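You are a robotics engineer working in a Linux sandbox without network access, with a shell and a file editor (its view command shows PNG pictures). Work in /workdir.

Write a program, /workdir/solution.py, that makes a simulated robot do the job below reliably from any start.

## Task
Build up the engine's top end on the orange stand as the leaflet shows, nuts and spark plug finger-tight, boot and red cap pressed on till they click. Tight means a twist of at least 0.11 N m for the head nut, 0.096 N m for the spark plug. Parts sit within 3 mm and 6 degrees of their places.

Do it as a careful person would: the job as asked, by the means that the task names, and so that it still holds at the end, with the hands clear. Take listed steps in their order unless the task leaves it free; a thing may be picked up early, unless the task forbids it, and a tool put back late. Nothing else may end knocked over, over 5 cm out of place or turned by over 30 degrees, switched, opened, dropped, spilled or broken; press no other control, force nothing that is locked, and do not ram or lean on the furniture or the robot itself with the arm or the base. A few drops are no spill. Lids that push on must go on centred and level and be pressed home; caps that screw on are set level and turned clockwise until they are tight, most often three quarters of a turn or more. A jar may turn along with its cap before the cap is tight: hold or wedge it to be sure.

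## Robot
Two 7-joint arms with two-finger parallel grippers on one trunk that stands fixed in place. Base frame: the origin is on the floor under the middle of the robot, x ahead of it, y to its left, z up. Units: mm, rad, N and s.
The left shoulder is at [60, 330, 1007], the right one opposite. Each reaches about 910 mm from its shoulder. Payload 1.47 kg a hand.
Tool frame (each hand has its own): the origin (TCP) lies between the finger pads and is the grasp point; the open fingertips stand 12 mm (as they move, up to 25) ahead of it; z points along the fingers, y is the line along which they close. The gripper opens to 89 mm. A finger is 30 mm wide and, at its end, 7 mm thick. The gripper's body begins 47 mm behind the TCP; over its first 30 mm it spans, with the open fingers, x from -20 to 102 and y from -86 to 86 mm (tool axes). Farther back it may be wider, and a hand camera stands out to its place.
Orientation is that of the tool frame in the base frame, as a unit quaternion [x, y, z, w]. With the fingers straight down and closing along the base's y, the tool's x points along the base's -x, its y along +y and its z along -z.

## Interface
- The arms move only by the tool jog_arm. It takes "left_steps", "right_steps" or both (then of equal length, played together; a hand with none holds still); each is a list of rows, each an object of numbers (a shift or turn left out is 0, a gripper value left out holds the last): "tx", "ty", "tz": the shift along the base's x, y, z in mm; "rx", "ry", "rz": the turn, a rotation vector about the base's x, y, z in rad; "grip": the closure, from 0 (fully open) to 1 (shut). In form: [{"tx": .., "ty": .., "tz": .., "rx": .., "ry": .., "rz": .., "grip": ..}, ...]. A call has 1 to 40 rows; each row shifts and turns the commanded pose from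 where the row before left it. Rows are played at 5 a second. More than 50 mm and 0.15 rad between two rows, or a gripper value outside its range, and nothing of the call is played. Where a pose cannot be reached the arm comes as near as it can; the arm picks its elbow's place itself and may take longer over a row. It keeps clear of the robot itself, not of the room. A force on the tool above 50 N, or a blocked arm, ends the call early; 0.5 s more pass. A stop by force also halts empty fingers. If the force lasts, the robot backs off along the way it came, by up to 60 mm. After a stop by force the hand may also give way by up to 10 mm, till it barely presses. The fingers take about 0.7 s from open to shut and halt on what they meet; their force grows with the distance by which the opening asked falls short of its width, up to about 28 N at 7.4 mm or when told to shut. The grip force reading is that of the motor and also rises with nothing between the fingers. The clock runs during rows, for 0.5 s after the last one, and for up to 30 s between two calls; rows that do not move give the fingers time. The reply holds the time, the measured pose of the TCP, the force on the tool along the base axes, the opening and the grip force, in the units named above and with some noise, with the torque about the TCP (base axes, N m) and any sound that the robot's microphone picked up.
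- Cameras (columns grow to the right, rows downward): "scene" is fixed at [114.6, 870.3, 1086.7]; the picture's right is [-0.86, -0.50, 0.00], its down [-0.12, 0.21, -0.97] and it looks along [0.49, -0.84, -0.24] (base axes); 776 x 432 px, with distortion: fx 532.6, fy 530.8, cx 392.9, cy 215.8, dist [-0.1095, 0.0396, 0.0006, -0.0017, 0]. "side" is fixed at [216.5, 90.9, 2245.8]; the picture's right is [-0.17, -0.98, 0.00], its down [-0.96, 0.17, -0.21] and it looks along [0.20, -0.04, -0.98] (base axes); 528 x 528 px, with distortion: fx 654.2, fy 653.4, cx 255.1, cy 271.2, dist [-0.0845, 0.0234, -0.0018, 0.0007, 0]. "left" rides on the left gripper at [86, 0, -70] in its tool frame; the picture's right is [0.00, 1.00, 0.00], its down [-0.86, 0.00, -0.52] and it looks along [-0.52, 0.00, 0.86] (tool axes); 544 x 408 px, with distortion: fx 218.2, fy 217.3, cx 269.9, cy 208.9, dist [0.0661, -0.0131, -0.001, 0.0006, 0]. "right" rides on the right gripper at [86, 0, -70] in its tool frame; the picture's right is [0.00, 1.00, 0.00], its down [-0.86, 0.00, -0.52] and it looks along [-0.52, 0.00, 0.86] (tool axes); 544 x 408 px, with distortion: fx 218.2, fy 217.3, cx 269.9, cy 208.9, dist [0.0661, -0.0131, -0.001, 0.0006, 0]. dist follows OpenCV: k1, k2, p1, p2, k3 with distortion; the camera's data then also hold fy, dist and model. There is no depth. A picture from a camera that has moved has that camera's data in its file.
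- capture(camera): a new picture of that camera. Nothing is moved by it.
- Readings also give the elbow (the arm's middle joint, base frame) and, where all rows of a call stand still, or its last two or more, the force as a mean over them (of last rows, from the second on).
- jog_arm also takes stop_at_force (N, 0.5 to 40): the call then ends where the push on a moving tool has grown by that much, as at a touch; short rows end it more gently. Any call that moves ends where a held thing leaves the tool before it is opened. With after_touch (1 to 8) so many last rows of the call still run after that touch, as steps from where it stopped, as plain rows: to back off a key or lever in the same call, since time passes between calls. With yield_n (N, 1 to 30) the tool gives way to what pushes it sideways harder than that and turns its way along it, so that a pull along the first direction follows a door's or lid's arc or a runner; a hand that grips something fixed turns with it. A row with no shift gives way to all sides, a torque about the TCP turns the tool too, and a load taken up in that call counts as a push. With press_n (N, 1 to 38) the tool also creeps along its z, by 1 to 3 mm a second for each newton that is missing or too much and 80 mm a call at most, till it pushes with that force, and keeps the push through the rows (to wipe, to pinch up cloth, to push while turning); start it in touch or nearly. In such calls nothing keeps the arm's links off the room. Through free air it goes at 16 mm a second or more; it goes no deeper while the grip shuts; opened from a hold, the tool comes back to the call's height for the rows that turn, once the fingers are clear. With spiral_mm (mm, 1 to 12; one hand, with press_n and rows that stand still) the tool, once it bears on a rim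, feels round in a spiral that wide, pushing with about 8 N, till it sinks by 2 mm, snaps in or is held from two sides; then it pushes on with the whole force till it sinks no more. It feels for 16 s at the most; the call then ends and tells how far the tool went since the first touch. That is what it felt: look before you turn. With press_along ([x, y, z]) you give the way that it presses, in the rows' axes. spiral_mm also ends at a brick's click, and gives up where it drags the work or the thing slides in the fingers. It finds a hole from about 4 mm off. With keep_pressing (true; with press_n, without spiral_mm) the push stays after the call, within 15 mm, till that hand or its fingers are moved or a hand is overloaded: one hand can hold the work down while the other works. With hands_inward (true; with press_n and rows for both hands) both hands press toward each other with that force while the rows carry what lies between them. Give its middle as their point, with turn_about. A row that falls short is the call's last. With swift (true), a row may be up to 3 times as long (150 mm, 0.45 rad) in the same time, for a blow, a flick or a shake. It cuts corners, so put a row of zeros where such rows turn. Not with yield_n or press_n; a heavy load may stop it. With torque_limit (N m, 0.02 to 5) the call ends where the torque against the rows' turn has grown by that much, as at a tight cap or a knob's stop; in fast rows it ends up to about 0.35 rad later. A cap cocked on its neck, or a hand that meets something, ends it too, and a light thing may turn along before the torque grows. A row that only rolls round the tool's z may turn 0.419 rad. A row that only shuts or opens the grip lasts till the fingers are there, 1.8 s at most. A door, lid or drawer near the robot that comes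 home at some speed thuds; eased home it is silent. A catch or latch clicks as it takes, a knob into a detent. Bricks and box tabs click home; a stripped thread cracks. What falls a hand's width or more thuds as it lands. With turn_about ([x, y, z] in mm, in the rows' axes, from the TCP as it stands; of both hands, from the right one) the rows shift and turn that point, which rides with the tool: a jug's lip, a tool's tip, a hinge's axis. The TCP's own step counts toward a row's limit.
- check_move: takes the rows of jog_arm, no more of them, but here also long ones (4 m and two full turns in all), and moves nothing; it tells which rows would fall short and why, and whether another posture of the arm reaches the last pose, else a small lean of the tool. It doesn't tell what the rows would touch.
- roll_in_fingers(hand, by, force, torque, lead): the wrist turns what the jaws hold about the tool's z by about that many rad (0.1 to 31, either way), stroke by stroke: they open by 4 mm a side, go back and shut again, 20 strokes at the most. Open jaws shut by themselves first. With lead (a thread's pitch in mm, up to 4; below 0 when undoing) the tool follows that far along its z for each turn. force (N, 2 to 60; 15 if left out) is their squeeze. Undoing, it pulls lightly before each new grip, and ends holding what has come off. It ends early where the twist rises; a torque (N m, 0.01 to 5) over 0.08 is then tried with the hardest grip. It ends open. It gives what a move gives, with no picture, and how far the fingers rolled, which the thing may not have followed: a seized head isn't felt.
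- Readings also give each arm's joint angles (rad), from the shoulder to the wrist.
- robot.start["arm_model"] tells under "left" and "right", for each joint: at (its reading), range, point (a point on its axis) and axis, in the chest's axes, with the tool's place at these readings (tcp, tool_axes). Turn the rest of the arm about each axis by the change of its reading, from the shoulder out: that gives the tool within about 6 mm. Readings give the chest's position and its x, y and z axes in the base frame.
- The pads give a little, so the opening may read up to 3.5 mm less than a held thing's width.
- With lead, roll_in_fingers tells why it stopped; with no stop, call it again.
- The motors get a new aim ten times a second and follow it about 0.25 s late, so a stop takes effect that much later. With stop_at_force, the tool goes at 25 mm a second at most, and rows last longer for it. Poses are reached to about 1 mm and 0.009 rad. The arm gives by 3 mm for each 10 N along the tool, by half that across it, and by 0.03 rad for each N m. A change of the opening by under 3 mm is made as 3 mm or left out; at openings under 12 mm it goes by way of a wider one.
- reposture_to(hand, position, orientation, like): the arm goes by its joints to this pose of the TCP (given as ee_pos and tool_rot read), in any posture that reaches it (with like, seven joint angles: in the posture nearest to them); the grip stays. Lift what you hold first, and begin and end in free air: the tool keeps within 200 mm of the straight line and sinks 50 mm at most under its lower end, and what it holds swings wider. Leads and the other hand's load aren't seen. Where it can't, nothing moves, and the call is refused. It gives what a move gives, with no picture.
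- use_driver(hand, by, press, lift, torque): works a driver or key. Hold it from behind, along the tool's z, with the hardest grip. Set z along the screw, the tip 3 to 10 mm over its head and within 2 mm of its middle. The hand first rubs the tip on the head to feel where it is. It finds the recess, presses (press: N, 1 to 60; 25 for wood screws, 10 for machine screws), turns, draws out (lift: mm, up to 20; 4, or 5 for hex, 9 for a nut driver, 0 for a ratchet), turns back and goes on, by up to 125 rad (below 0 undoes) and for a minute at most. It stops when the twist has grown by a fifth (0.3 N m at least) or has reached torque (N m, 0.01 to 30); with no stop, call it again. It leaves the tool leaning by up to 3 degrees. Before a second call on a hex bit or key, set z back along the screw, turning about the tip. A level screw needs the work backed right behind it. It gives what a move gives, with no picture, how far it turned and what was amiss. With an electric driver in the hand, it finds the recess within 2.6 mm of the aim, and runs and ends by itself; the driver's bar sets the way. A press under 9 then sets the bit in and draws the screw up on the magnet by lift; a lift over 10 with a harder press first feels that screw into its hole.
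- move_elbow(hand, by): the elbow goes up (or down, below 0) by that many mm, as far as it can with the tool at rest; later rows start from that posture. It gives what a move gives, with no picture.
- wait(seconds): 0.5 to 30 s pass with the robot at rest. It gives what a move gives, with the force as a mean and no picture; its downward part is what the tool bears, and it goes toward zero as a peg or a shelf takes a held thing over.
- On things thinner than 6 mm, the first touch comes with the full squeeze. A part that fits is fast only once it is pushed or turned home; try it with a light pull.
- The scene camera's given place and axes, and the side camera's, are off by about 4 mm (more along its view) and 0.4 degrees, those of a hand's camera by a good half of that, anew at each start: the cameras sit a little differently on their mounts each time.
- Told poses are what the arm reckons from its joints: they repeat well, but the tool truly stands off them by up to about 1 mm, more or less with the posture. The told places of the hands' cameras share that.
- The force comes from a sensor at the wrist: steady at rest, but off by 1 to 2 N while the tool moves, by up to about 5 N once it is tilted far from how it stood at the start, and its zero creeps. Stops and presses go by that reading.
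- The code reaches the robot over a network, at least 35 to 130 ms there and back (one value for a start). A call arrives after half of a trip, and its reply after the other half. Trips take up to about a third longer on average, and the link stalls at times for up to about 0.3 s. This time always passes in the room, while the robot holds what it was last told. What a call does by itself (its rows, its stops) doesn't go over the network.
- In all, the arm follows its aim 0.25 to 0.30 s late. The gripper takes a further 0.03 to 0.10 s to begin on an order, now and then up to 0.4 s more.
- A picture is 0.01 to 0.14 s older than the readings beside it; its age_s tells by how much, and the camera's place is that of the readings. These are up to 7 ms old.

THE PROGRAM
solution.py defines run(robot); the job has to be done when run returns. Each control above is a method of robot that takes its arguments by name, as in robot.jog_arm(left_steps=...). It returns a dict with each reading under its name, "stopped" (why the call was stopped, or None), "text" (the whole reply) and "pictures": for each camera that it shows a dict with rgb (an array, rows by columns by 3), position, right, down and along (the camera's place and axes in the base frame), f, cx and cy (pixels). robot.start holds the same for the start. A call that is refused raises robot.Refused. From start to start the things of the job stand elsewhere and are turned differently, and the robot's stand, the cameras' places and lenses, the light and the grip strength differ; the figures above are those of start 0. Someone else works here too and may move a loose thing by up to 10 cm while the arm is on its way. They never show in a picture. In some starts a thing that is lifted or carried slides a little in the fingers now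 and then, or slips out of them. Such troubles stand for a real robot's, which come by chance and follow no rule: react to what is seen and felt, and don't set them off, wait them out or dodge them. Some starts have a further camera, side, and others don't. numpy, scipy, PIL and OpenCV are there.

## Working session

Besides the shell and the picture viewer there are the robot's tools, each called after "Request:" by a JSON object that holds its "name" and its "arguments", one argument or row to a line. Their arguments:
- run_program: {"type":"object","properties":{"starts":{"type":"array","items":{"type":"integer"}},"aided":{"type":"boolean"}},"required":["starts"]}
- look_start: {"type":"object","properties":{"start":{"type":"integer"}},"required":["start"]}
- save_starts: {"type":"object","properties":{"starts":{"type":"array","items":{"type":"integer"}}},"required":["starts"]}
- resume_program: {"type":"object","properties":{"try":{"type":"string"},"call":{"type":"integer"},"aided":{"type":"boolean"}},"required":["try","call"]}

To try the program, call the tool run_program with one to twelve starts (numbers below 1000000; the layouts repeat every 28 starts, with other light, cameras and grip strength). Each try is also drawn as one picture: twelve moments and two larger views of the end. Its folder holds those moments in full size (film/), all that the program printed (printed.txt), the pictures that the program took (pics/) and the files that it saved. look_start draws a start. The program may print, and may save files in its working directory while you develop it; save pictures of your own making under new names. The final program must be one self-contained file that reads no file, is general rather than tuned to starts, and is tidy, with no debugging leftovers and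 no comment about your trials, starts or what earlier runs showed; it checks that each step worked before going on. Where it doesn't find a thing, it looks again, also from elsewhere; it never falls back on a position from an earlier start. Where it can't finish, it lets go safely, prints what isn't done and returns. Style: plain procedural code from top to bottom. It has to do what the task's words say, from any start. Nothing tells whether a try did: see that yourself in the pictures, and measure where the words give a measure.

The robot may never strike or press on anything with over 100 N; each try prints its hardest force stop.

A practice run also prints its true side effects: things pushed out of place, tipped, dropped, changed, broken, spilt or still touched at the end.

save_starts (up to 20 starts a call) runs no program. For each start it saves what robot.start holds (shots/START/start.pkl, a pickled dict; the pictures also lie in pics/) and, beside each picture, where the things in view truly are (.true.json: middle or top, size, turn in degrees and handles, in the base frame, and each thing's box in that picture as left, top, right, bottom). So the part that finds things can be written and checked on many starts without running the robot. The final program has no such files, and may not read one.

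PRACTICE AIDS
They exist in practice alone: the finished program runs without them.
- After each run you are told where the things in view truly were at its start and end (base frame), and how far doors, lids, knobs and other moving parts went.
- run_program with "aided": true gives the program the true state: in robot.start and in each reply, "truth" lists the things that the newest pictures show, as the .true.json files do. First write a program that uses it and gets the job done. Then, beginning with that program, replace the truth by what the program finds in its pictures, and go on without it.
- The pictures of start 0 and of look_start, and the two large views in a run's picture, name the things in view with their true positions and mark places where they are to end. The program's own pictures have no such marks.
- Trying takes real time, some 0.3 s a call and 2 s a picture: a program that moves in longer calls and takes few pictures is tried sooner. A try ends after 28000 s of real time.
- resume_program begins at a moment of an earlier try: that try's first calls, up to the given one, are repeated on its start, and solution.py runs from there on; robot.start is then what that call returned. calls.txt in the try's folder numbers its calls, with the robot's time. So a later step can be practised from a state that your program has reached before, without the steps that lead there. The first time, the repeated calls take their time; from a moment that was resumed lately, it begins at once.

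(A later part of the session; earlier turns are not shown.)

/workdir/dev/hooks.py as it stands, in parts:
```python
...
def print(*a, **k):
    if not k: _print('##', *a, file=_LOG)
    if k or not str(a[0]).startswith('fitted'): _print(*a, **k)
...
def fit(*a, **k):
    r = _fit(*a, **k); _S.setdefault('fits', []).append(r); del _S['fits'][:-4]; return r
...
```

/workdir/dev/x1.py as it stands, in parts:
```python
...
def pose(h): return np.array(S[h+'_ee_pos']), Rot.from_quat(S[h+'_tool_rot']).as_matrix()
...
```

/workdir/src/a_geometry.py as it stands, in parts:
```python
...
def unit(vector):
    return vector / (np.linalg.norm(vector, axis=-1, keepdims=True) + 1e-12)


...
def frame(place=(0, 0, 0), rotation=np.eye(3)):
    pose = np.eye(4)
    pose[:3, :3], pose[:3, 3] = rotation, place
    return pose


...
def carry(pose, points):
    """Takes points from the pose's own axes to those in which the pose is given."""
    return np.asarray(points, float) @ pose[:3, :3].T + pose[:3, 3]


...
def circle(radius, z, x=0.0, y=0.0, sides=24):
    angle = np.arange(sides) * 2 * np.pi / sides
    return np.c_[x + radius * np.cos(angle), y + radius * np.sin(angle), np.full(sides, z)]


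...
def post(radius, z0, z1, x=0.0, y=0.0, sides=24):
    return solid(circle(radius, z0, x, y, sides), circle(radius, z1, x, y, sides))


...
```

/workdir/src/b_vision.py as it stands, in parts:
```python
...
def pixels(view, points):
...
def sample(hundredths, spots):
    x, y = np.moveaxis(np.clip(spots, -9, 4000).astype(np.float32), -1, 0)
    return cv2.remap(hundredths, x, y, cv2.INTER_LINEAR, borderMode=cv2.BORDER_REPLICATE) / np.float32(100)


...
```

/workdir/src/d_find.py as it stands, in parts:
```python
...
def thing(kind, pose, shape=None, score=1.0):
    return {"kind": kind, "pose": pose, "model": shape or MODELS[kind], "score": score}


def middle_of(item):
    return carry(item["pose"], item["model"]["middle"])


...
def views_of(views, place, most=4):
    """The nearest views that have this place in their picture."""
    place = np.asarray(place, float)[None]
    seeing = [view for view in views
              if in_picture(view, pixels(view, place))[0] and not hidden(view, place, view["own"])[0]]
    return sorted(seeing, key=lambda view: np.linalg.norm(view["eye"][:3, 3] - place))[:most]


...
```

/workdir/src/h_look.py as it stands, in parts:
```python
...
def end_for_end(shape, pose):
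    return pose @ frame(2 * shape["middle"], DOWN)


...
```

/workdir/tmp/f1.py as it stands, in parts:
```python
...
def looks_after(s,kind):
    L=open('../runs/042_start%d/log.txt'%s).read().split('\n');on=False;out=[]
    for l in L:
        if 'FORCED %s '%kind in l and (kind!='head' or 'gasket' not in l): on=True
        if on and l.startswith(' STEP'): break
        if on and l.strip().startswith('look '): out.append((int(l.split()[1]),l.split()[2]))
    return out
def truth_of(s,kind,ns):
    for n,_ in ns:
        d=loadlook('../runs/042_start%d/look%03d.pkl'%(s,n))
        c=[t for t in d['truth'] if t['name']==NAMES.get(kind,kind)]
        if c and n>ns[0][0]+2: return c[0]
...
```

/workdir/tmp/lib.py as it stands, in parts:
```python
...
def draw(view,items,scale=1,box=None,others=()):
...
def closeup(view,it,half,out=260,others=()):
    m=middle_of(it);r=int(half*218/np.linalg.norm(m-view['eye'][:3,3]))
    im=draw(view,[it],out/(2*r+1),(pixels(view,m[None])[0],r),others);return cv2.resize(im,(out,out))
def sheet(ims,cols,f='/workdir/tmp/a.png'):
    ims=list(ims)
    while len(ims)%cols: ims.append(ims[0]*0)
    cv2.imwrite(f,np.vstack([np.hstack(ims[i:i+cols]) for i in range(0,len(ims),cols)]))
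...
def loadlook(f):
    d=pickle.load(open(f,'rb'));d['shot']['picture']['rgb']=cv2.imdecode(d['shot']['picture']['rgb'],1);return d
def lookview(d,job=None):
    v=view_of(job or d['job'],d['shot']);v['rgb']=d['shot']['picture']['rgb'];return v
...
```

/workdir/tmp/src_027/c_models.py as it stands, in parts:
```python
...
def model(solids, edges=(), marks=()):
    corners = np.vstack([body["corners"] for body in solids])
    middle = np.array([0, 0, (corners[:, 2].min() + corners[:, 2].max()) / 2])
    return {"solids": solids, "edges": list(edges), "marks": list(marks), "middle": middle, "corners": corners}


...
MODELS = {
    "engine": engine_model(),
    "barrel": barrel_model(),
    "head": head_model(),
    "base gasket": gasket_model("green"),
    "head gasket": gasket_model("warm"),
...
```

```bash
cd /workdir/tmp; cat > c1.py <<'E'
from f1 import *
ims=[]
for s in (151,155,156,157):
    ns=looks_after(s,'cap');print(s,ns[:30])
    D=[(n,w,loadlook('../runs/042_start%d/look%03d.pkl'%(s,n))) for n,w in ns[:22]]
    caps=[p for n,w,d in D for p in d['job']['parts'] if p['kind']=='cap']
    T=truth_of(s,'cap',ns)
    print(T and T['centre'], [middle_of(c).round() for c in caps[-1:]])
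    P=np.array(T['centre']) if T else (middle_of(caps[-1]) if caps else carry(D[0][2]['job']['engine']['pose'],(0,-73,75)))
    V=[lookview(d) for n,w,d in D]
    vs=views_of(V,P,30)
    for v in (vs[:3]+vs[-8:-5]+vs[:6])[:6]:
        ims.append(closeup(v,thing('x',frame(P),dict(model([post(.1,0,.1)]))),35 if s!=156 else 150,250))
sheet(ims,6)
E
OMP_NUM_THREADS=1 python c1.py; W=200 ./lg 042_start156 "STEP 0" "STEP 1" | head -40
```

```text
151 [(18, "['check_seat']"), (19, "['check_seat']"), (20, "['check_seat']"), (21, "['sweep']"), (22, "['sweep']"), (23, "['sweep']"), (24, "['sweep']"), (25, "['sweep']"), (26, "['sweep']"), (27, "['sweep']"), (28, "['sweep']"), (29, "['sweep']"), (30, "['sweep']"), (31, "['look_again']"), (32, "['look_again']"), (33, "['line_up']"), (34, "['line_up']"), (35, "['line_up']"), (36, "['line_up']"), (37, "['look_again']"), (38, "['look_again']"), (39, "['line_up']"), (40, "['line_up']"), (41, "['line_up']"), (42, "['line_up']"), (43, "['look_again']"), (44, "['look_again']"), (45, "['line_up']"), (46, "['line_up']"), (47, "['line_up']")]
None [array([540., 294., 756.])]
155 [(14, "['check_seat']"), (15, "['check_seat']"), (16, "['check_seat']"), (17, "['sweep']"), (18, "['sweep']"), (19, "['sweep']"), (20, "['sweep']"), (21, "['sweep']"), (22, "['sweep']"), (23, "['sweep']"), (24, "['sweep']"), (25, "['sweep']"), (26, "['sweep']"), (27, "['look_again']"), (28, "['look_again']"), (29, "['line_up']"), (30, "['line_up']"), (31, "['line_up']"), (32, "['line_up']"), (33, "['line_up']"), (34, "['look_again']"), (35, "['look_again']"), (36, "['line_up']"), (37, "['line_up']"), (38, "['line_up']"), (39, "['look_again']"), (40, "['look_again']"), (41, "['line_up']"), (42, "['line_up']"), (43, "['line_up']")]
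None [array([425.,  72., 747.])]
156 [(16, "['check_seat']"), (17, "['check_seat']"), (18, "['check_seat']"), (19, "['sweep']"), (20, "['sweep']"), (21, "['sweep']"), (22, "['sweep']"), (23, "['sweep']"), (24, "['sweep']"), (25, "['sweep']"), (26, "['sweep']"), (27, "['sweep']"), (28, "['sweep']"), (29, "['look_again']"), (30, "['look_again']"), (31, "['look_again']"), (32, "['sweep']"), (33, "['sweep']"), (34, "['sweep']"), (35, "['sweep']"), (36, "['sweep']"), (37, "['sweep']"), (38, "['sweep']"), (39, "['sweep']"), (40, "['sweep']"), (41, "['sweep']"), (42, "['sweep']"), (43, "['sweep']"), (44, "['sweep']"), (45, "['sweep']")]
None [array([509., 343., 755.])]
157 [(16, "['sweep']"), (17, "['sweep']"), (18, "['sweep']"), (19, "['sweep']"), (20, "['sweep']"), (21, "['sweep']"), (22, "['sweep']"), (23, "['sweep']"), (24, "['sweep']"), (25, "['sweep']"), (26, "['sweep']"), (27, "['sweep']"), (28, "['sweep']"), (29, "['sweep']"), (30, "['sweep']"), (31, "['sweep']"), (32, "['sweep']"), (33, "['sweep']"), (34, "['sweep']"), (35, "['sweep']"), (36, "['sweep']"), (37, "['sweep']"), (38, "['sweep']"), (39, "['sweep']"), (40, "['sweep']"), (41, "['sweep']"), (42, "['sweep']"), (43, "['sweep']"), (44, "['sweep']"), (45, "['sweep']")]
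None []
 STEP 0 cap t 60.7 real 175
#12 again cap 0.87 [509.8 550. 754.8] az92.5 tilt21.7 d [-2.3 1.6 -0.1]
#13 again cap 0.93 [576.3 600.3 746.5] az0.7 tilt0.0 d [66.5 50.3 -8.3]
#14 again cap 0.97 [575.8 601.1 746.5] az-0.0 tilt0.0 d [-0.5 0.8 0.]
#15 again cap 0.95 [575.9 600.6 746.5] az-0.1 tilt0.0 d [0.1 -0.5 0.]
 .100 l j8 [548.1 158.7 896.3] ln0 tw25 F [0.0, 0.1, -0.5] Mz 0.01 op 44.8 heard: thud
 FORCED cap 12 18 [547.6 158.2 895.8]
## the cap was dropped at 12/18 over its place
#16 seen cap ['0.03/1.00', '0.18/1.00'] None
#17 seen cap ['0.07/1.00', '0.16/1.00'] None
#18 seen cap ['0.10/1.00', '0.17/1.00'] None
## the cap isn't seen in its place; trying again
 search {'cap': 1}
#29 again cap 0.36 [509.1 342.5 755.5] az-1.4 tilt0.0 d [-0.2 0.3 -0.1]
#30 again cap 0.17 [508.7 343.3 755.5] az2.8 tilt0.0 d [-0.4 0.8 -0.]
## the fingers didn't get hold of the cap; trying again
## the cap isn't where it was seen; trying again
 search {'cap': 1}
## the cap isn't where it was seen; trying again
 search {'cap': 1, 'dowel': 1}
## FAILED cap no cap can be found
 STEP 1 base gasket t 422.2 real 837
```

View /workdir/tmp/a.png

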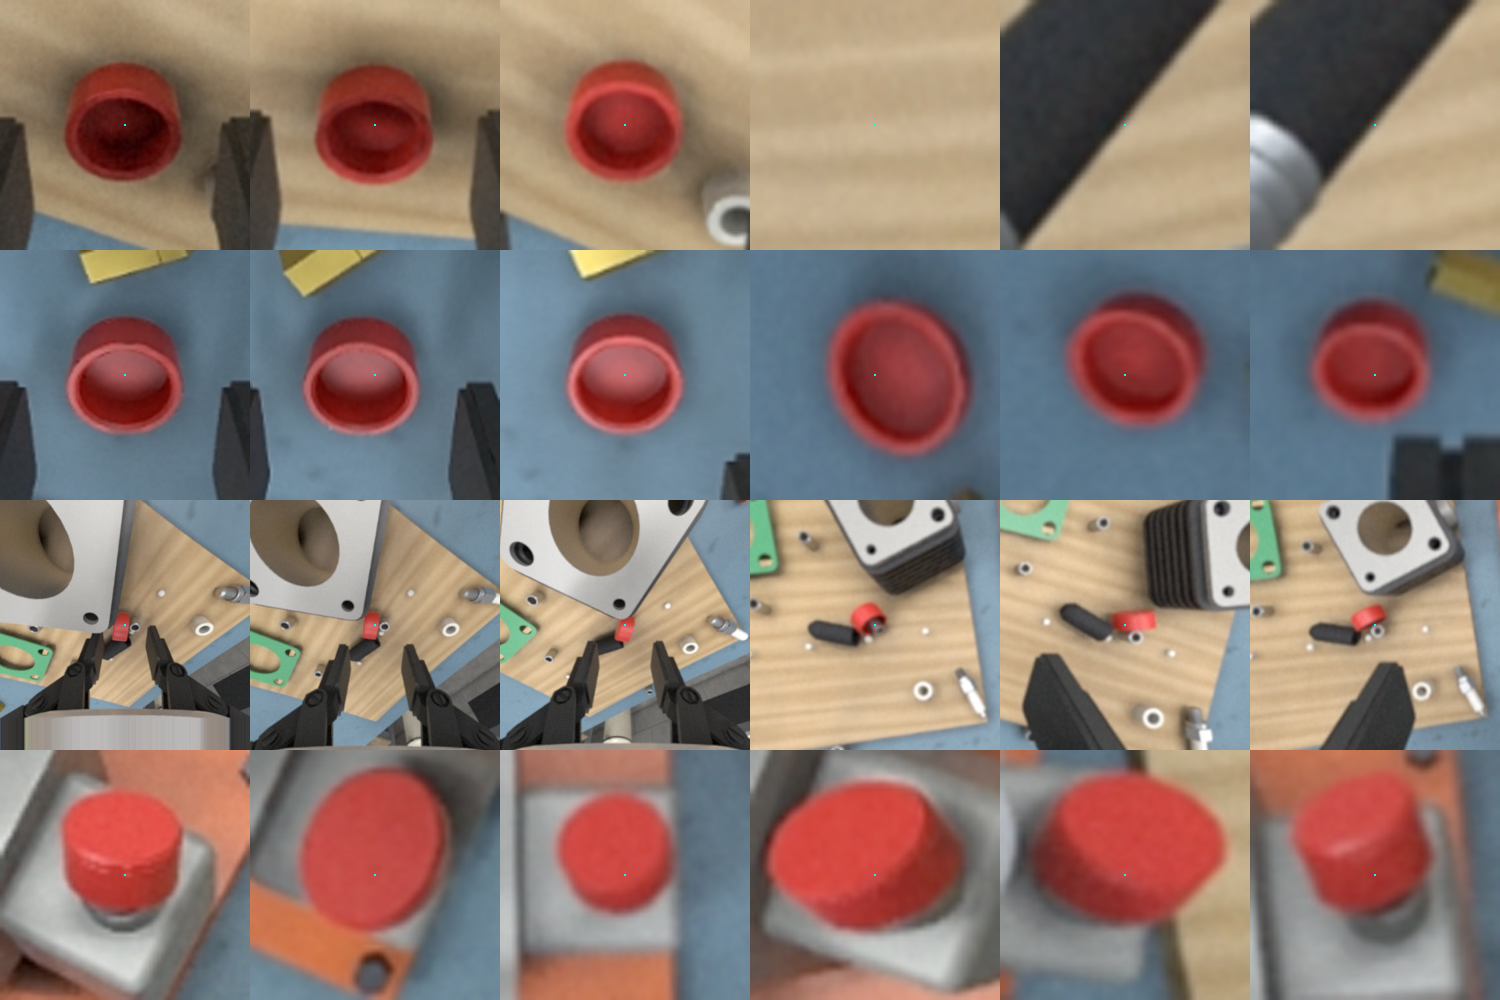

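```bash
cd /workdir/tmp; cat > c2.py <<'E'
from lib import *
import re,random
def cue(view,pose):
    if pose[:3,2]@unit(view["eye"][:3,3]-pose[:3,3])>-0.1: return None
    out=[]
    for r,pc in ((9.5,25),(8,25),(9.5,50)):
        ring,bore=(sample(view["shades"]["log light"],pixels(view,carry(pose,[circle(radius,z,sides=12) for z in (-1,0,1)]))) for radius in (14,r))
        out.append((np.percentile(ring,40,axis=1)-np.percentile(bore,pc,axis=1)).max())
    return np.round(out,2)
R={'normal':[],'far':[],'held':[],'flip':[]}
for f in sorted(glob.glob('../runs/03[0-9]_start*/log.txt'))+['../runs/042_start151/log.txt','../runs/042_start155/log.txt']:
    L=open(f).read().split('\n');on=False;forced=False;sw=[];first=True
    for l in L:
        if l.startswith(' STEP') or l.startswith('STEP'): 
            if on: break
            on=' cap' in l
        if 'FORCED' in l: forced=True
        if l.strip().startswith('look '):
            n=int(l.split()[1]);w=l.split()[2]
            if 'sweep' in w and (forced or not on): sw.append(n)
            if not on or not('again' in w or 'line_up' in w): continue
            try: d=loadlook(f[:-7]+'look%03d.pkl'%n)
            except Exception as e: continue
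            v=lookview(d);job=d['job']
            if 'again' in w:
                c=[p for p in job['parts'] if p['kind']=='cap']
                if not c: continue
                p,s,_=fit(MODELS['cap'],c[0]['pose'],[v],[4,4,.05,.1,.1,8])
                if s<.5: continue
                R['flip' if forced else 'normal'].append((cue(v,end_for_end(MODELS['cap'],p)),f,n))
                if first or forced:
                    vs=[]
                    for m in sw[-10:]:
                        try: vs.append(lookview(loadlook(f[:-7]+'look%03d.pkl'%m),job))
                        except Exception: pass
                    for u in views_of(vs,middle_of(c[0]),3):
                        q,s,_=fit(MODELS['cap'],p,[u],[2,2,.05,.1,.1,8])
                        if s>.5: R['flip' if forced else 'far'].append((cue(u,end_for_end(MODELS['cap'],q)),f,-n))
                    sw=[];first=False
            elif job.get('load') and job['load']['kind']=='cap':
                p=d['shot']['own'][0]['pose']@job['load']['pose']
                R['flip' if forced else 'held'].append((cue(v,end_for_end(MODELS['cap'],p)),f,n))
for k,r in R.items():
    r=[x for x in r if x[0] is not None]
    if not r: continue
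    a=np.array([x[0] for x in r]);print(k,len(a));print(np.percentile(a,[0,5,50,95,100],axis=0).T)
    print([(x[1][8:-8],x[2],x[0]) for x in sorted(r,key=lambda x:x[0][0]*(1 if k=='flip' else -1))[:6]])
E
OMP_NUM_THREADS=1 python c2.py; cat s1.out; W=220 ./lg 042_start157 "STEP 3" "STEP 4" | head -70
```

```text
normal 62
[[-0.24 -0.14  0.04  0.29  0.33]
 [-0.26 -0.15  0.05  0.29  0.33]
 [-0.26 -0.18 -0.03  0.23  0.27]]
[('033_start131', 15, array([0.33, 0.32, 0.19], dtype=float32)), ('033_start126', 23, array([0.32, 0.33, 0.23], dtype=float32)), ('038_start143', 15, array([0.31, 0.32, 0.24], dtype=float32)), ('038_start142', 15, array([0.29, 0.29, 0.27], dtype=float32)), ('038_start143', 14, array([0.26, 0.27, 0.24], dtype=float32)), ('038_start142', 14, array([0.21, 0.19, 0.16], dtype=float32))]
far 71
[[-0.3  -0.13 -0.04  0.07  0.35]
 [-0.31 -0.18 -0.04  0.07  0.16]
 [-0.88 -0.19 -0.05  0.03  0.15]]
[('033_start124', -14, array([ 0.35,  0.09, -0.88], dtype=float32)), ('038_start143', -14, array([0.16, 0.16, 0.15], dtype=float32)), ('038_start146', -12, array([0.12, 0.12, 0.11], dtype=float32)), ('038_start146', -12, array([0.09, 0.09, 0.09], dtype=float32)), ('038_start143', -14, array([0.05, 0.04, 0.04], dtype=float32)), ('033_start128', -12, array([0.04, 0.03, 0.03], dtype=float32))]
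held 32
[[-1.01 -0.4  -0.03  0.25  0.44]
 [-1.19 -0.49 -0.03  0.24  0.32]
 [-1.2  -0.58 -0.08  0.17  0.2 ]]
[('038_start137', 14, array([0.44, 0.32, 0.2 ], dtype=float32)), ('033_start126', 28, array([0.27, 0.28, 0.15], dtype=float32)), ('033_start126', 29, array([0.24, 0.2 , 0.01], dtype=float32)), ('033_start130', 17, array([0.19, 0.18, 0.12], dtype=float32)), ('033_start131', 16, array([0.19, 0.19, 0.19], dtype=float32)), ('038_start139', 18, array([0.16, 0.13, 0.09], dtype=float32))]
flip 230
[[ 0.    0.    0.27  1.16  1.3 ]
 [ 0.    0.    0.24  1.14  1.31]
 [-0.02  0.    0.24  0.96  1.2 ]]
[('042_start151', 39, array([0., 0., 0.], dtype=float32)), ('042_start151', 67, array([0., 0., 0.], dtype=float32)), ('042_start151', 75, array([0., 0., 0.], dtype=float32)), ('042_start151', 96, array([0., 0., 0.], dtype=float32)), ('042_start151', 144, array([0., 0., 0.], dtype=float32)), ('042_start155', 31, array([0., 0., 0.], dtype=float32))]
start112 mount 0.00 0.00 19 19 [] 260 MB
start113 mount 0.01 0.00 19 19 [] 262 MB
start114 mount 0.00 0.00 19 19 [] 266 MB
start115 mount 0.00 0.00 19 19 [] 267 MB
start116 mount 0.00 0.01 19 19 [] 267 MB
start117 mount 0.00 0.00 19 19 [] 267 MB
start118 mount 0.00 0.00 19 19 ['nut d2.6 a173 0.87/0.87'] 267 MB
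 STEP 3 head gasket t 1006.5 real 1893
#167 again head gasket 0.62 [696. -353.3 754.9] az159.0 tilt8.9 d [-0.7 -0.5 0.5] T[695. -355. 755.] y158 t9
#168 again head gasket 0.55 [695. -353.1 754.4] az159.3 tilt8.8 d [-1. 0.2 -0.5] T[695. -355. 755.] y158 t9
 FORCED head gasket 7 15 [662.5 -107.7 923.4]
## the head gasket was dropped at 7/15; trying again
 search {'head gasket': 1}
 plan head gasket None
 MAKE_ROOM
 SET_ASIDE
 plan head gasket None
 plan head gasket None
 plan head gasket None
#179 again head gasket 0.62 [665.8 -133.3 750.] az164.5 tilt0.0 d [-2.3 0.2 0.3] T[667. -136. 750.] y164 t0
 plan head gasket None
 MAKE_ROOM
 SET_ASIDE
 plan head gasket None
 plan head gasket None
 plan head gasket None
 MAKE_ROOM
 SET_ASIDE
 plan head gasket None
 plan head gasket None
 plan head gasket None
 plan head gasket None
 plan head gasket None
 DRAG
 .1084 r j5 [675.9 -136.5 773.4] ln15 tw-33 F [-0.5, 0.8, 0.5] Mz -0.03 op 61.9 @5: FORCE
## the head gasket isn't where it was seen; trying again
 search {'head gasket': 1}
 plan head gasket None
 MAKE_ROOM
 SET_ASIDE
 plan head gasket None
 plan head gasket None
 plan head gasket None
#192 again head gasket 0.65 [696.3 -143.7 750.] az13.7 tilt0.0 d [-1.7 -0.1 1.2] T[698. -147. 750.] y-167 t0
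 plan head gasket None
 MAKE_ROOM
 SET_ASIDE
 plan head gasket None
 plan head gasket None
 plan head gasket None
 MAKE_ROOM
 SET_ASIDE
 plan head gasket None
 plan head gasket None
 plan head gasket None
 plan head gasket None
 plan head gasket None
 DRAG
 .1146 r j5 [706.7 -141.7 773.1] ln15 tw-3 F [-0.5, 0.8, 0.1] Mz -0.03 op 61.9 @5: FORCE
## the head gasket isn't where it was seen; trying again
 search {'head gasket': 1}
 plan head gasket None
 MAKE_ROOM
 SET_ASIDE
 plan head gasket None
 plan head gasket None
 plan head gasket None
#205 again head gasket 0.56 [742.5 -137.2 750.] az-176.6 tilt0.0 d [-1. 1.7 0.3] T[744. -140. 750.] y-177 t0
 plan head gasket None
 MAKE_ROOM
 SET_ASIDE
 plan head gasket None
 plan head gasket None
 plan head gasket None
 search {}
 plan head gasket None
 MAKE_ROOM
```

```bash
cd /workdir/tmp; python - <<'E'
s=open('c2.py').read()
s=s.replace("""    for r,pc in ((9.5,25),(8,25),(9.5,50)):""","""    for r,pc in ((10.5,70),(11,70),(10.5,50),(11,50)):""").replace("out.append((np.percentile(ring,40,axis=1)-np.percentile(bore,pc,axis=1)).max())","out.append(np.percentile(ring-bore,pc,axis=1).max())")
s=s.replace("if 'FORCED' in l: forced=True","if 'FORCED' in l: forced=True\n        if forced and len(R['flip'])>=(14 if '151' in f else 28): break")
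s+="\nfor x in R['flip']: print(x)\n"
open('c2.py','w').write(s)
E
OMP_NUM_THREADS=1 python c2.py; grep -n "DRAG" -A22 ../runs/042_start157/log.txt | cut -c1-200 | head -60
```

```text
normal 62
[[-0.05 -0.02  0.08  0.26  0.4 ]
 [-0.05 -0.02  0.07  0.25  0.37]
 [-0.11 -0.07  0.03  0.21  0.3 ]
 [-0.1  -0.07  0.02  0.2   0.28]]
[('038_start143', 15, array([0.4 , 0.37, 0.3 , 0.28], dtype=float32)), ('038_start142', 15, array([0.36, 0.32, 0.29, 0.27], dtype=float32)), ('038_start142', 14, array([0.27, 0.25, 0.2 , 0.2 ], dtype=float32)), ('038_start143', 14, array([0.26, 0.25, 0.24, 0.23], dtype=float32)), ('033_start126', 23, array([0.23, 0.2 , 0.1 , 0.1 ], dtype=float32)), ('033_start131', 15, array([0.23, 0.22, 0.21, 0.2 ], dtype=float32))]
far 71
[[-0.09 -0.05  0.01  0.18  0.2 ]
 [-0.1  -0.04  0.01  0.18  0.19]
 [-0.24 -0.11 -0.04  0.1   0.17]
 [-0.2  -0.11 -0.04  0.1   0.17]]
[('038_start143', -14, array([0.2 , 0.19, 0.17, 0.17], dtype=float32)), ('038_start143', -14, array([0.2 , 0.19, 0.05, 0.05], dtype=float32)), ('038_start139', -14, array([0.19, 0.17, 0.11, 0.1 ], dtype=float32)), ('033_start128', -12, array([0.18, 0.18, 0.07, 0.07], dtype=float32)), ('033_start128', -12, array([0.18, 0.17, 0.06, 0.06], dtype=float32)), ('038_start139', -14, array([0.18, 0.18, 0.09, 0.09], dtype=float32))]
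held 32
[[-0.1  -0.06  0.1   0.4   0.48]
 [-0.08 -0.05  0.1   0.41  0.48]
 [-0.24 -0.17  0.    0.17  0.19]
 [-0.24 -0.13  0.    0.17  0.18]]
[('033_start130', 17, array([0.48, 0.48, 0.03, 0.03], dtype=float32)), ('033_start126', 28, array([0.41, 0.41, 0.18, 0.17], dtype=float32)), ('038_start137', 14, array([0.4 , 0.41, 0.04, 0.04], dtype=float32)), ('038_start136', 27, array([0.33, 0.32, 0.16, 0.17], dtype=float32)), ('033_start126', 29, array([ 0.26,  0.26, -0.06, -0.06], dtype=float32)), ('033_start131', 16, array([0.22, 0.2 , 0.19, 0.18], dtype=float32))]
flip 28
[[0.02 0.12 0.5  1.12 1.18]
 [0.02 0.12 0.51 1.07 1.13]
 [0.   0.   0.34 0.91 1.04]
 [0.   0.   0.33 0.92 1.01]]
[('042_start155', 30, array([0.02, 0.02, 0.01, 0.01], dtype=float32)), ('042_start155', 37, array([0.12, 0.12, 0.  , 0.  ], dtype=float32)), ('042_start155', 29, array([0.13, 0.13, 0.04, 0.04], dtype=float32)), ('042_start155', 36, array([0.15, 0.15, 0.06, 0.06], dtype=float32)), ('042_start151', 33, array([0.16, 0.16, 0.02, 0.02], dtype=float32)), ('042_start151', 39, array([0.17, 0.17, 0.  , 0.  ], dtype=float32))]
(array([0.76, 0.72, 0.7 , 0.68], dtype=float32), '../runs/042_start151/log.txt', 31)
(array([0.5 , 0.52, 0.3 , 0.32], dtype=float32), '../runs/042_start151/log.txt', -31)
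(array([0.95, 0.85, 0.74, 0.68], dtype=float32), '../runs/042_start151/log.txt', -31)
(array([0.37, 0.37, 0.34, 0.34], dtype=float32), '../runs/042_start151/log.txt', 32)
(array([0.16, 0.16, 0.02, 0.02], dtype=float32), '../runs/042_start151/log.txt', 33)
(array([0.59, 0.59, 0.42, 0.41], dtype=float32), '../runs/042_start151/log.txt', 34)
(array([0.35, 0.35, 0.24, 0.24], dtype=float32), '../runs/042_start151/log.txt', 35)
(array([0.4 , 0.4 , 0.35, 0.35], dtype=float32), '../runs/042_start151/log.txt', 36)
(array([0.84, 0.77, 0.63, 0.6 ], dtype=float32), '../runs/042_start151/log.txt', 37)
(array([0.67, 0.62, 0.4 , 0.4 ], dtype=float32), '../runs/042_start151/log.txt', 38)
(array([0.17, 0.17, 0.  , 0.  ], dtype=float32), '../runs/042_start151/log.txt', 39)
(array([0.6 , 0.55, 0.38, 0.32], dtype=float32), '../runs/042_start151/log.txt', 40)
(array([0.5 , 0.5 , 0.27, 0.27], dtype=float32), '../runs/042_start151/log.txt', 41)
(array([0.47, 0.47, 0.3 , 0.3 ], dtype=float32), '../runs/042_start151/log.txt', 42)
(array([1.18, 1.13, 0.92, 0.95], dtype=float32), '../runs/042_start155/log.txt', 27)
(array([0.27, 0.3 , 0.22, 0.24], dtype=float32), '../runs/042_start155/log.txt', -27)
(array([0.89, 0.83, 0.61, 0.57], dtype=float32), '../runs/042_start155/log.txt', -27)
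(array([1.11, 1.03, 0.84, 0.81], dtype=float32), '../runs/042_start155/log.txt', -27)
(array([1.1 , 1.07, 1.04, 1.01], dtype=float32), '../runs/042_start155/log.txt', 28)
(array([0.13, 0.13, 0.04, 0.04], dtype=float32), '../runs/042_start155/log.txt', 29)
(array([0.02, 0.02, 0.01, 0.01], dtype=float32), '../runs/042_start155/log.txt', 30)
(array([0.22, 0.22, 0.08, 0.08], dtype=float32), '../runs/042_start155/log.txt', 31)
(array([0.33, 0.32, 0.04, 0.04], dtype=float32), '../runs/042_start155/log.txt', 32)
(array([0.53, 0.53, 0.34, 0.34], dtype=float32), '../runs/042_start155/log.txt', 33)
(array([1.12, 1.06, 0.82, 0.8 ], dtype=float32), '../runs/042_start155/log.txt', 34)
(array([1.02, 0.91, 0.89, 0.85], dtype=float32), '../runs/042_start155/log.txt', 35)
(array([0.15, 0.15, 0.06, 0.06], dtype=float32), '../runs/042_start155/log.txt', 36)
(array([0.12, 0.12, 0.  , 0.  ], dtype=float32), '../runs/042_start155/log.txt', 37)
742:   DRAG
743-    .1080 r j8 [ 675.3 -135.9  825.1] ln15 tw-33 F [-0.4, 0.9, -0.1] Mz -0.03 op 61.9 J [0.4 0.7 0.4] 
744-     look 180 ['look_again']
745-    again head gasket 0.57 [ 666.6 -134.4  750. ] az164.3 tilt0.0 d [ 0.8 -1.  -0. ] T[ 667. -136.  750.] y164 t0
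746-    .1082 r j2 [ 675.6 -136.9  788.5] ln15 tw-33 F [-0.4, 0.9, 0.2] Mz -0.03 op 61.9 J [0.5 0.6 0.4] 
747-    .1084 r j5 [ 675.9 -136.5  773.4] ln15 tw-33 F [-0.5, 0.8, 0.5] Mz -0.03 op 61.9 J [0.5 0.6 0.3] stopped in row 5 (right hand): FORCE
748-    .1088 r j17 [ 783.  -128.6  770.9] ln15 tw-14 F [-7.0, 0.4, 7.0] Mz -0.03 op 62.9 J [0.5 0.8 0.1] 
749-    .1089 r j4 [ 783.3 -128.2  817.3] ln15 tw-14 F [-0.1, 0.7, -0.3] Mz -0.02 op 61.9 J [0.5 0.9 0. ] 
750-     look 181 ['look_again']
751-## the head gasket isn't where it was seen; trying again
752-  search {'head gasket': 1}
753-   .1094 r j16 [ 390.2 -400.4 1027.6] ln0 tw12 F [-0.3, 1.2, -0.2] Mz -0.01 op 61.9 J [-0.4  1.4  0.2] 
754-   .1097 l j14 [727.5 110.4 976.9] ln31 tw10 F [-0.9, -0.7, -0.6] Mz 0.04 op 88.8 J [ 0.7  0.7 -0.2] 
755-   look 182 ['sweep']
756-   .1100 l j8 [733.  275.5 943.3] ln31 tw2 F [-1.1, -0.4, -0.9] Mz 0.02 op 88.8 J [ 0.8  0.6 -0.5] 
757-   look 183 ['sweep']
758-   .1103 l j9 [731.9 469.8 942.3] ln31 tw-6 F [-1.0, -0.1, -0.5] Mz -0.02 op 88.8 J [ 0.9  0.6 -0.7] 
759-   look 184 ['sweep']
760-   .1106 l j9 [523.1 469.7 943.3] ln31 tw-9 F [-0.7, -0.6, -1.0] Mz 0.02 op 88.8 J [ 0.9  0.4 -0.8] 
761-   look 185 ['sweep']
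762-   .1108 l j9 [522.4 276.3 942. ] ln31 tw4 F [-0.7, -0.3, -0.7] Mz 0.0 op 88.8 J [ 1.   0.5 -0.7] 
763-   look 186 ['sweep']
764-   .1111 l j8 [543.6 110.9 977.9] ln31 tw12 F [-0.6, -0.3, -0.6] Mz 0.01 op 88.8 J [ 0.9  0.6 -0.4] 
--
797:   DRAG
798-    .1143 r j7 [ 704.8 -141.7  824.5] ln15 tw-3 F [-0.3, 0.9, -0.5] Mz -0.04 op 61.9 J [ 0.2  0.6 -0.1] 
799-     look 193 ['look_again']
800-    again head gasket 0.58 [ 697.1 -144.5  750. ] az13.7 tilt0.1 d [ 0.7 -0.7 -0. ] T[ 698. -147.  750.] y-167 t0
801-    .1145 r j2 [ 706.3 -142.   789.5] ln15 tw-3 F [-0.5, 0.9, -0.6] Mz -0.04 op 61.9 J [ 0.4  0.6 -0.2] 
802-    .1146 r j5 [ 706.7 -141.7  773.1] ln15 tw-3 F [-0.5, 0.8, 0.1] Mz -0.03 op 61.9 J [ 0.5  0.6 -0.3] stopped in row 5 (right hand): FORCE
803-    .1150 r j12 [ 784.8 -137.3  771. ] ln15 tw-12 F [-5.1, 1.1, 6.0] Mz -0.01 op 62.4 J [0.5 0.8 0. ] 
804-    .1151 r j4 [ 784.9 -138.   817.4] ln15 tw-13 F [-0.5, 0.9, -0.5] Mz -0.03 op 61.9 J [ 0.6  0.9 -0. ] 
805-     look 194 ['look_again']
806-## the head gasket isn't where it was seen; trying again
807-  search {'head gasket': 1}
808-   .1155 r j16 [ 390.6 -399.2 1027.4] ln0 tw12 F [-0.3, 1.1, -0.6] Mz -0.01 op 61.9 J [-0.4  1.4  0.2] 
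809-   .1160 l j15 [618.3 -15.  998.2] ln31 tw16 F [-0.7, -0.4, -0.6] Mz 0.01 op 88.8 J [ 0.8  0.7 -0.2] 
810-   look 195 ['sweep']
811-   .1163 l j8 [624.  148.8 961.4] ln31 tw9 F [-0.2, -0.1, -0.7] Mz -0.02 op 88.8 J [ 0.9  0.5 -0.4] 
812-   look 196 ['sweep']
813-   .1166 l j9 [621.8 343.8 963. ] ln31 tw-1 F [-0.8, -0.4, -0.4] Mz 0.01 op 88.8 J [ 0.8  0.5 -0.6] 
814-   look 197 ['sweep']
815-   .1169 l j9 [413.  343.2 962.4] ln31 tw-1 F [-0.3, -0.5, -0.6] Mz 0.01 op 88.8 J [ 1.   0.8 -0.7] 
816-   look 198 ['sweep']
817-   .1172 l j9 [413.3 152.3 962.1] ln31 tw14 F [-0.5, -0.3, -0.5] Mz 0.01 op 88.8 J [ 1.1  0.8 -0.5] 
818-   look 199 ['sweep']
819-   .1174 l j8 [434.6 -12.6 997.8] ln31 tw22 F [-0.7, -0.4, -0.6] Mz 0.02 op 88.8 J [ 1.1  0.9 -0.3] 
--
890:   DRAG
891-    .1252 r j7 [ 751.6 -136.6  824.7] ln15 tw-12 F [-0.5, 0.9, -0.6] Mz -0.03 op 61.9 J [0.4 0.8 0. ] 
892-     look 217 ['look_again']
893-    again head gasket 0.51 [ 743.7 -138.   750. ] az3.2 tilt0.0 d [ 1.  -0.8 -0. ] T[ 744. -140.  750.] y-177 t0
894-    .1253 r j2 [ 753.3 -137.6  789.9] ln15 tw-12 F [-0.2, 1.2, -0.1] Mz -0.05 op 61.9 J [ 0.5  0.7 -0. ] 
895-    .1255 r j5 [ 753.1 -137.3  773.2] ln15 tw-12 F [-0.5, 0.9, 0.4] Mz -0.04 op 61.9 J [ 0.5  0.7 -0. ] stopped in row 5 (right hand): FORCE
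896-    .1257 r j5 [ 784.1 -137.9  771.1] ln15 tw-13 F [-6.0, 0.6, 6.0] Mz -0.04 op 62.4 J [0.5 0.8 0. ] 
897-    .1258 r j4 [ 785.2 -137.9  816.4] ln15 tw-13 F [-0.3, 1.0, -0.8] Mz -0.04 op 61.9 J [0.6 0.9 0. ] 
898-     look 218 ['look_again']
899-## the head gasket isn't where it was seen; trying again
900-  search {'head gasket': 1}
901-   .1263 r j16 [ 390.1 -399.5 1027.1] ln0 tw12 F [-0.4, 1.0, -0.4] Mz -0.01 op 61.9 J [-0.4  1.4  0.2] 
```

```bash
cd /workdir/tmp; cat > d1.py <<'E'
from lib import *
ims=[]
for n in (180,181,193,194,217,218):
    d=loadlook('../runs/042_start157/look%03d.pkl'%n);v=lookview(d)
    c=[p for p in d['job']['parts'] if p['kind']=='head gasket']
    for p in c: p['model']=MODELS[p['kind']]
    print(n,[ (t['centre'],t['yaw'],t['tilt']) for t in d['truth'] if t['name']=='head gasket'],[middle_of(p) for p in c])
    ims.append(draw(v,c,1))
sheet(ims,2)
E
OMP_NUM_THREADS=1 python d1.py; cat s1.out
```

```text
180 [([667.0, -136.0, 750.0], 164.0, 0)] [array([ 665.85, -133.3 ,  750.02])]
181 [([698.0, -147.0, 750.0], -167.0, 0)] [array([ 774.46, -127.39,  750.05])]
193 [([698.0, -147.0, 750.0], -167.0, 0)] [array([ 696.35, -143.71,  749.99])]
194 [([744.0, -140.0, 750.0], -177.0, 0)] [array([ 774.82, -137.39,  750.05])]
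217 [([744.0, -140.0, 750.0], -177.0, 0)] [array([ 742.68, -137.23,  750.  ])]
218 [([744.0, -140.0, 750.0], -177.0, 0)] [array([ 774.82, -137.39,  750.05])]
start112 mount 0.00 0.00 19 19 [] 260 MB
start113 mount 0.01 0.00 19 19 [] 262 MB
start114 mount 0.00 0.00 19 19 [] 266 MB
start115 mount 0.00 0.00 19 19 [] 267 MB
start116 mount 0.00 0.01 19 19 [] 267 MB
start117 mount 0.00 0.00 19 19 [] 267 MB
start118 mount 0.00 0.00 19 19 ['nut d2.6 a173 0.87/0.87'] 267 MB
start119 mount 0.01 0.01 19 19 [] 267 MB
start120 mount 0.00 0.00 19 19 ['nut d1.1 a152 0.70/0.74'] 267 MB
start121 mount 0.01 0.00 19 19 [] 267 MB
start122 mount 0.00 0.00 19 19 [] 267 MB
```

View /workdir/tmp/a.png

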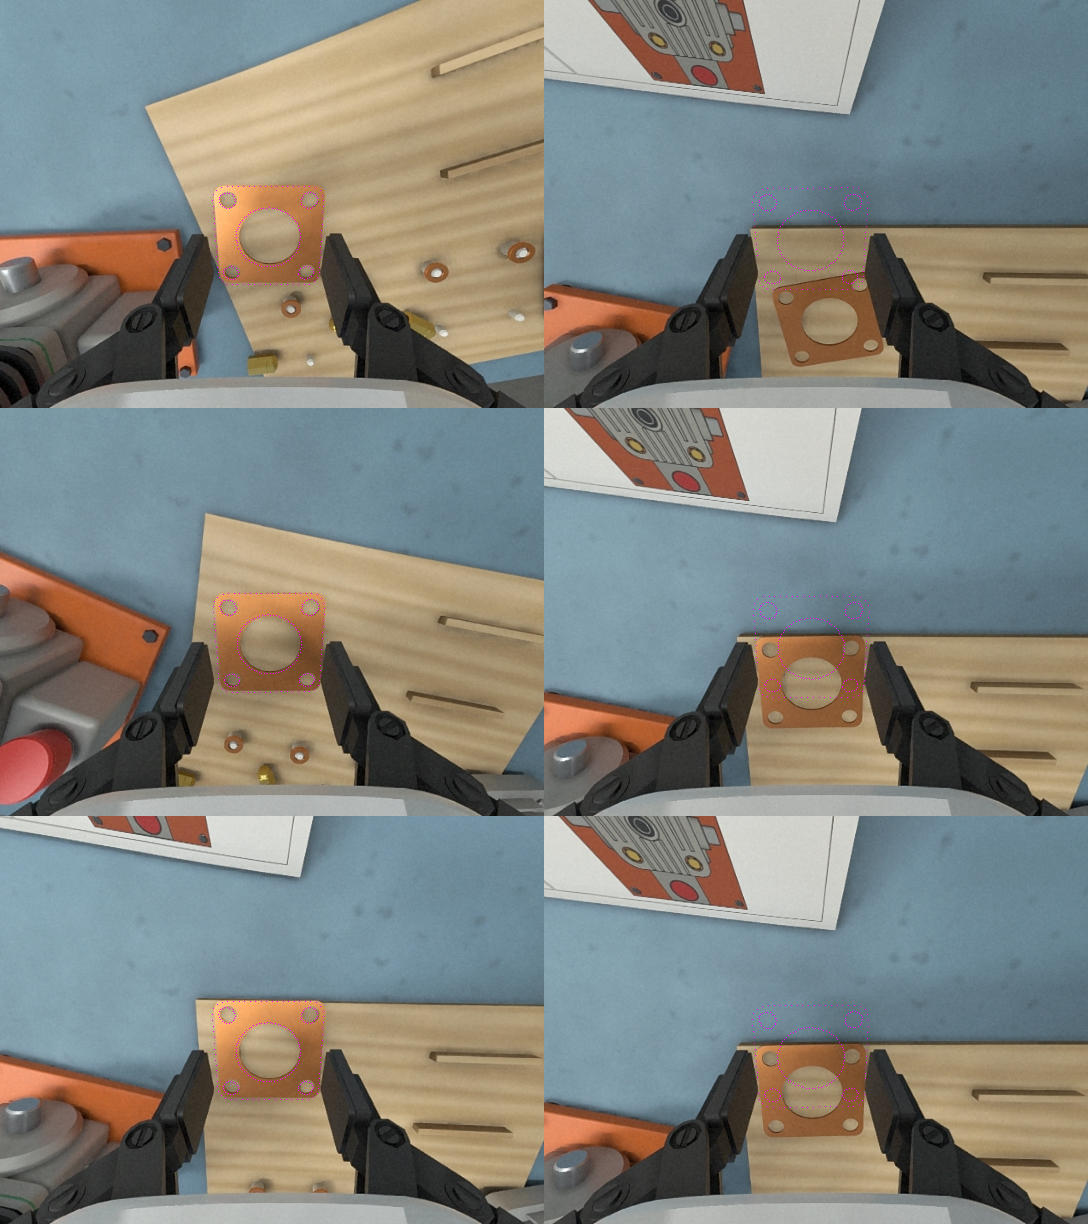

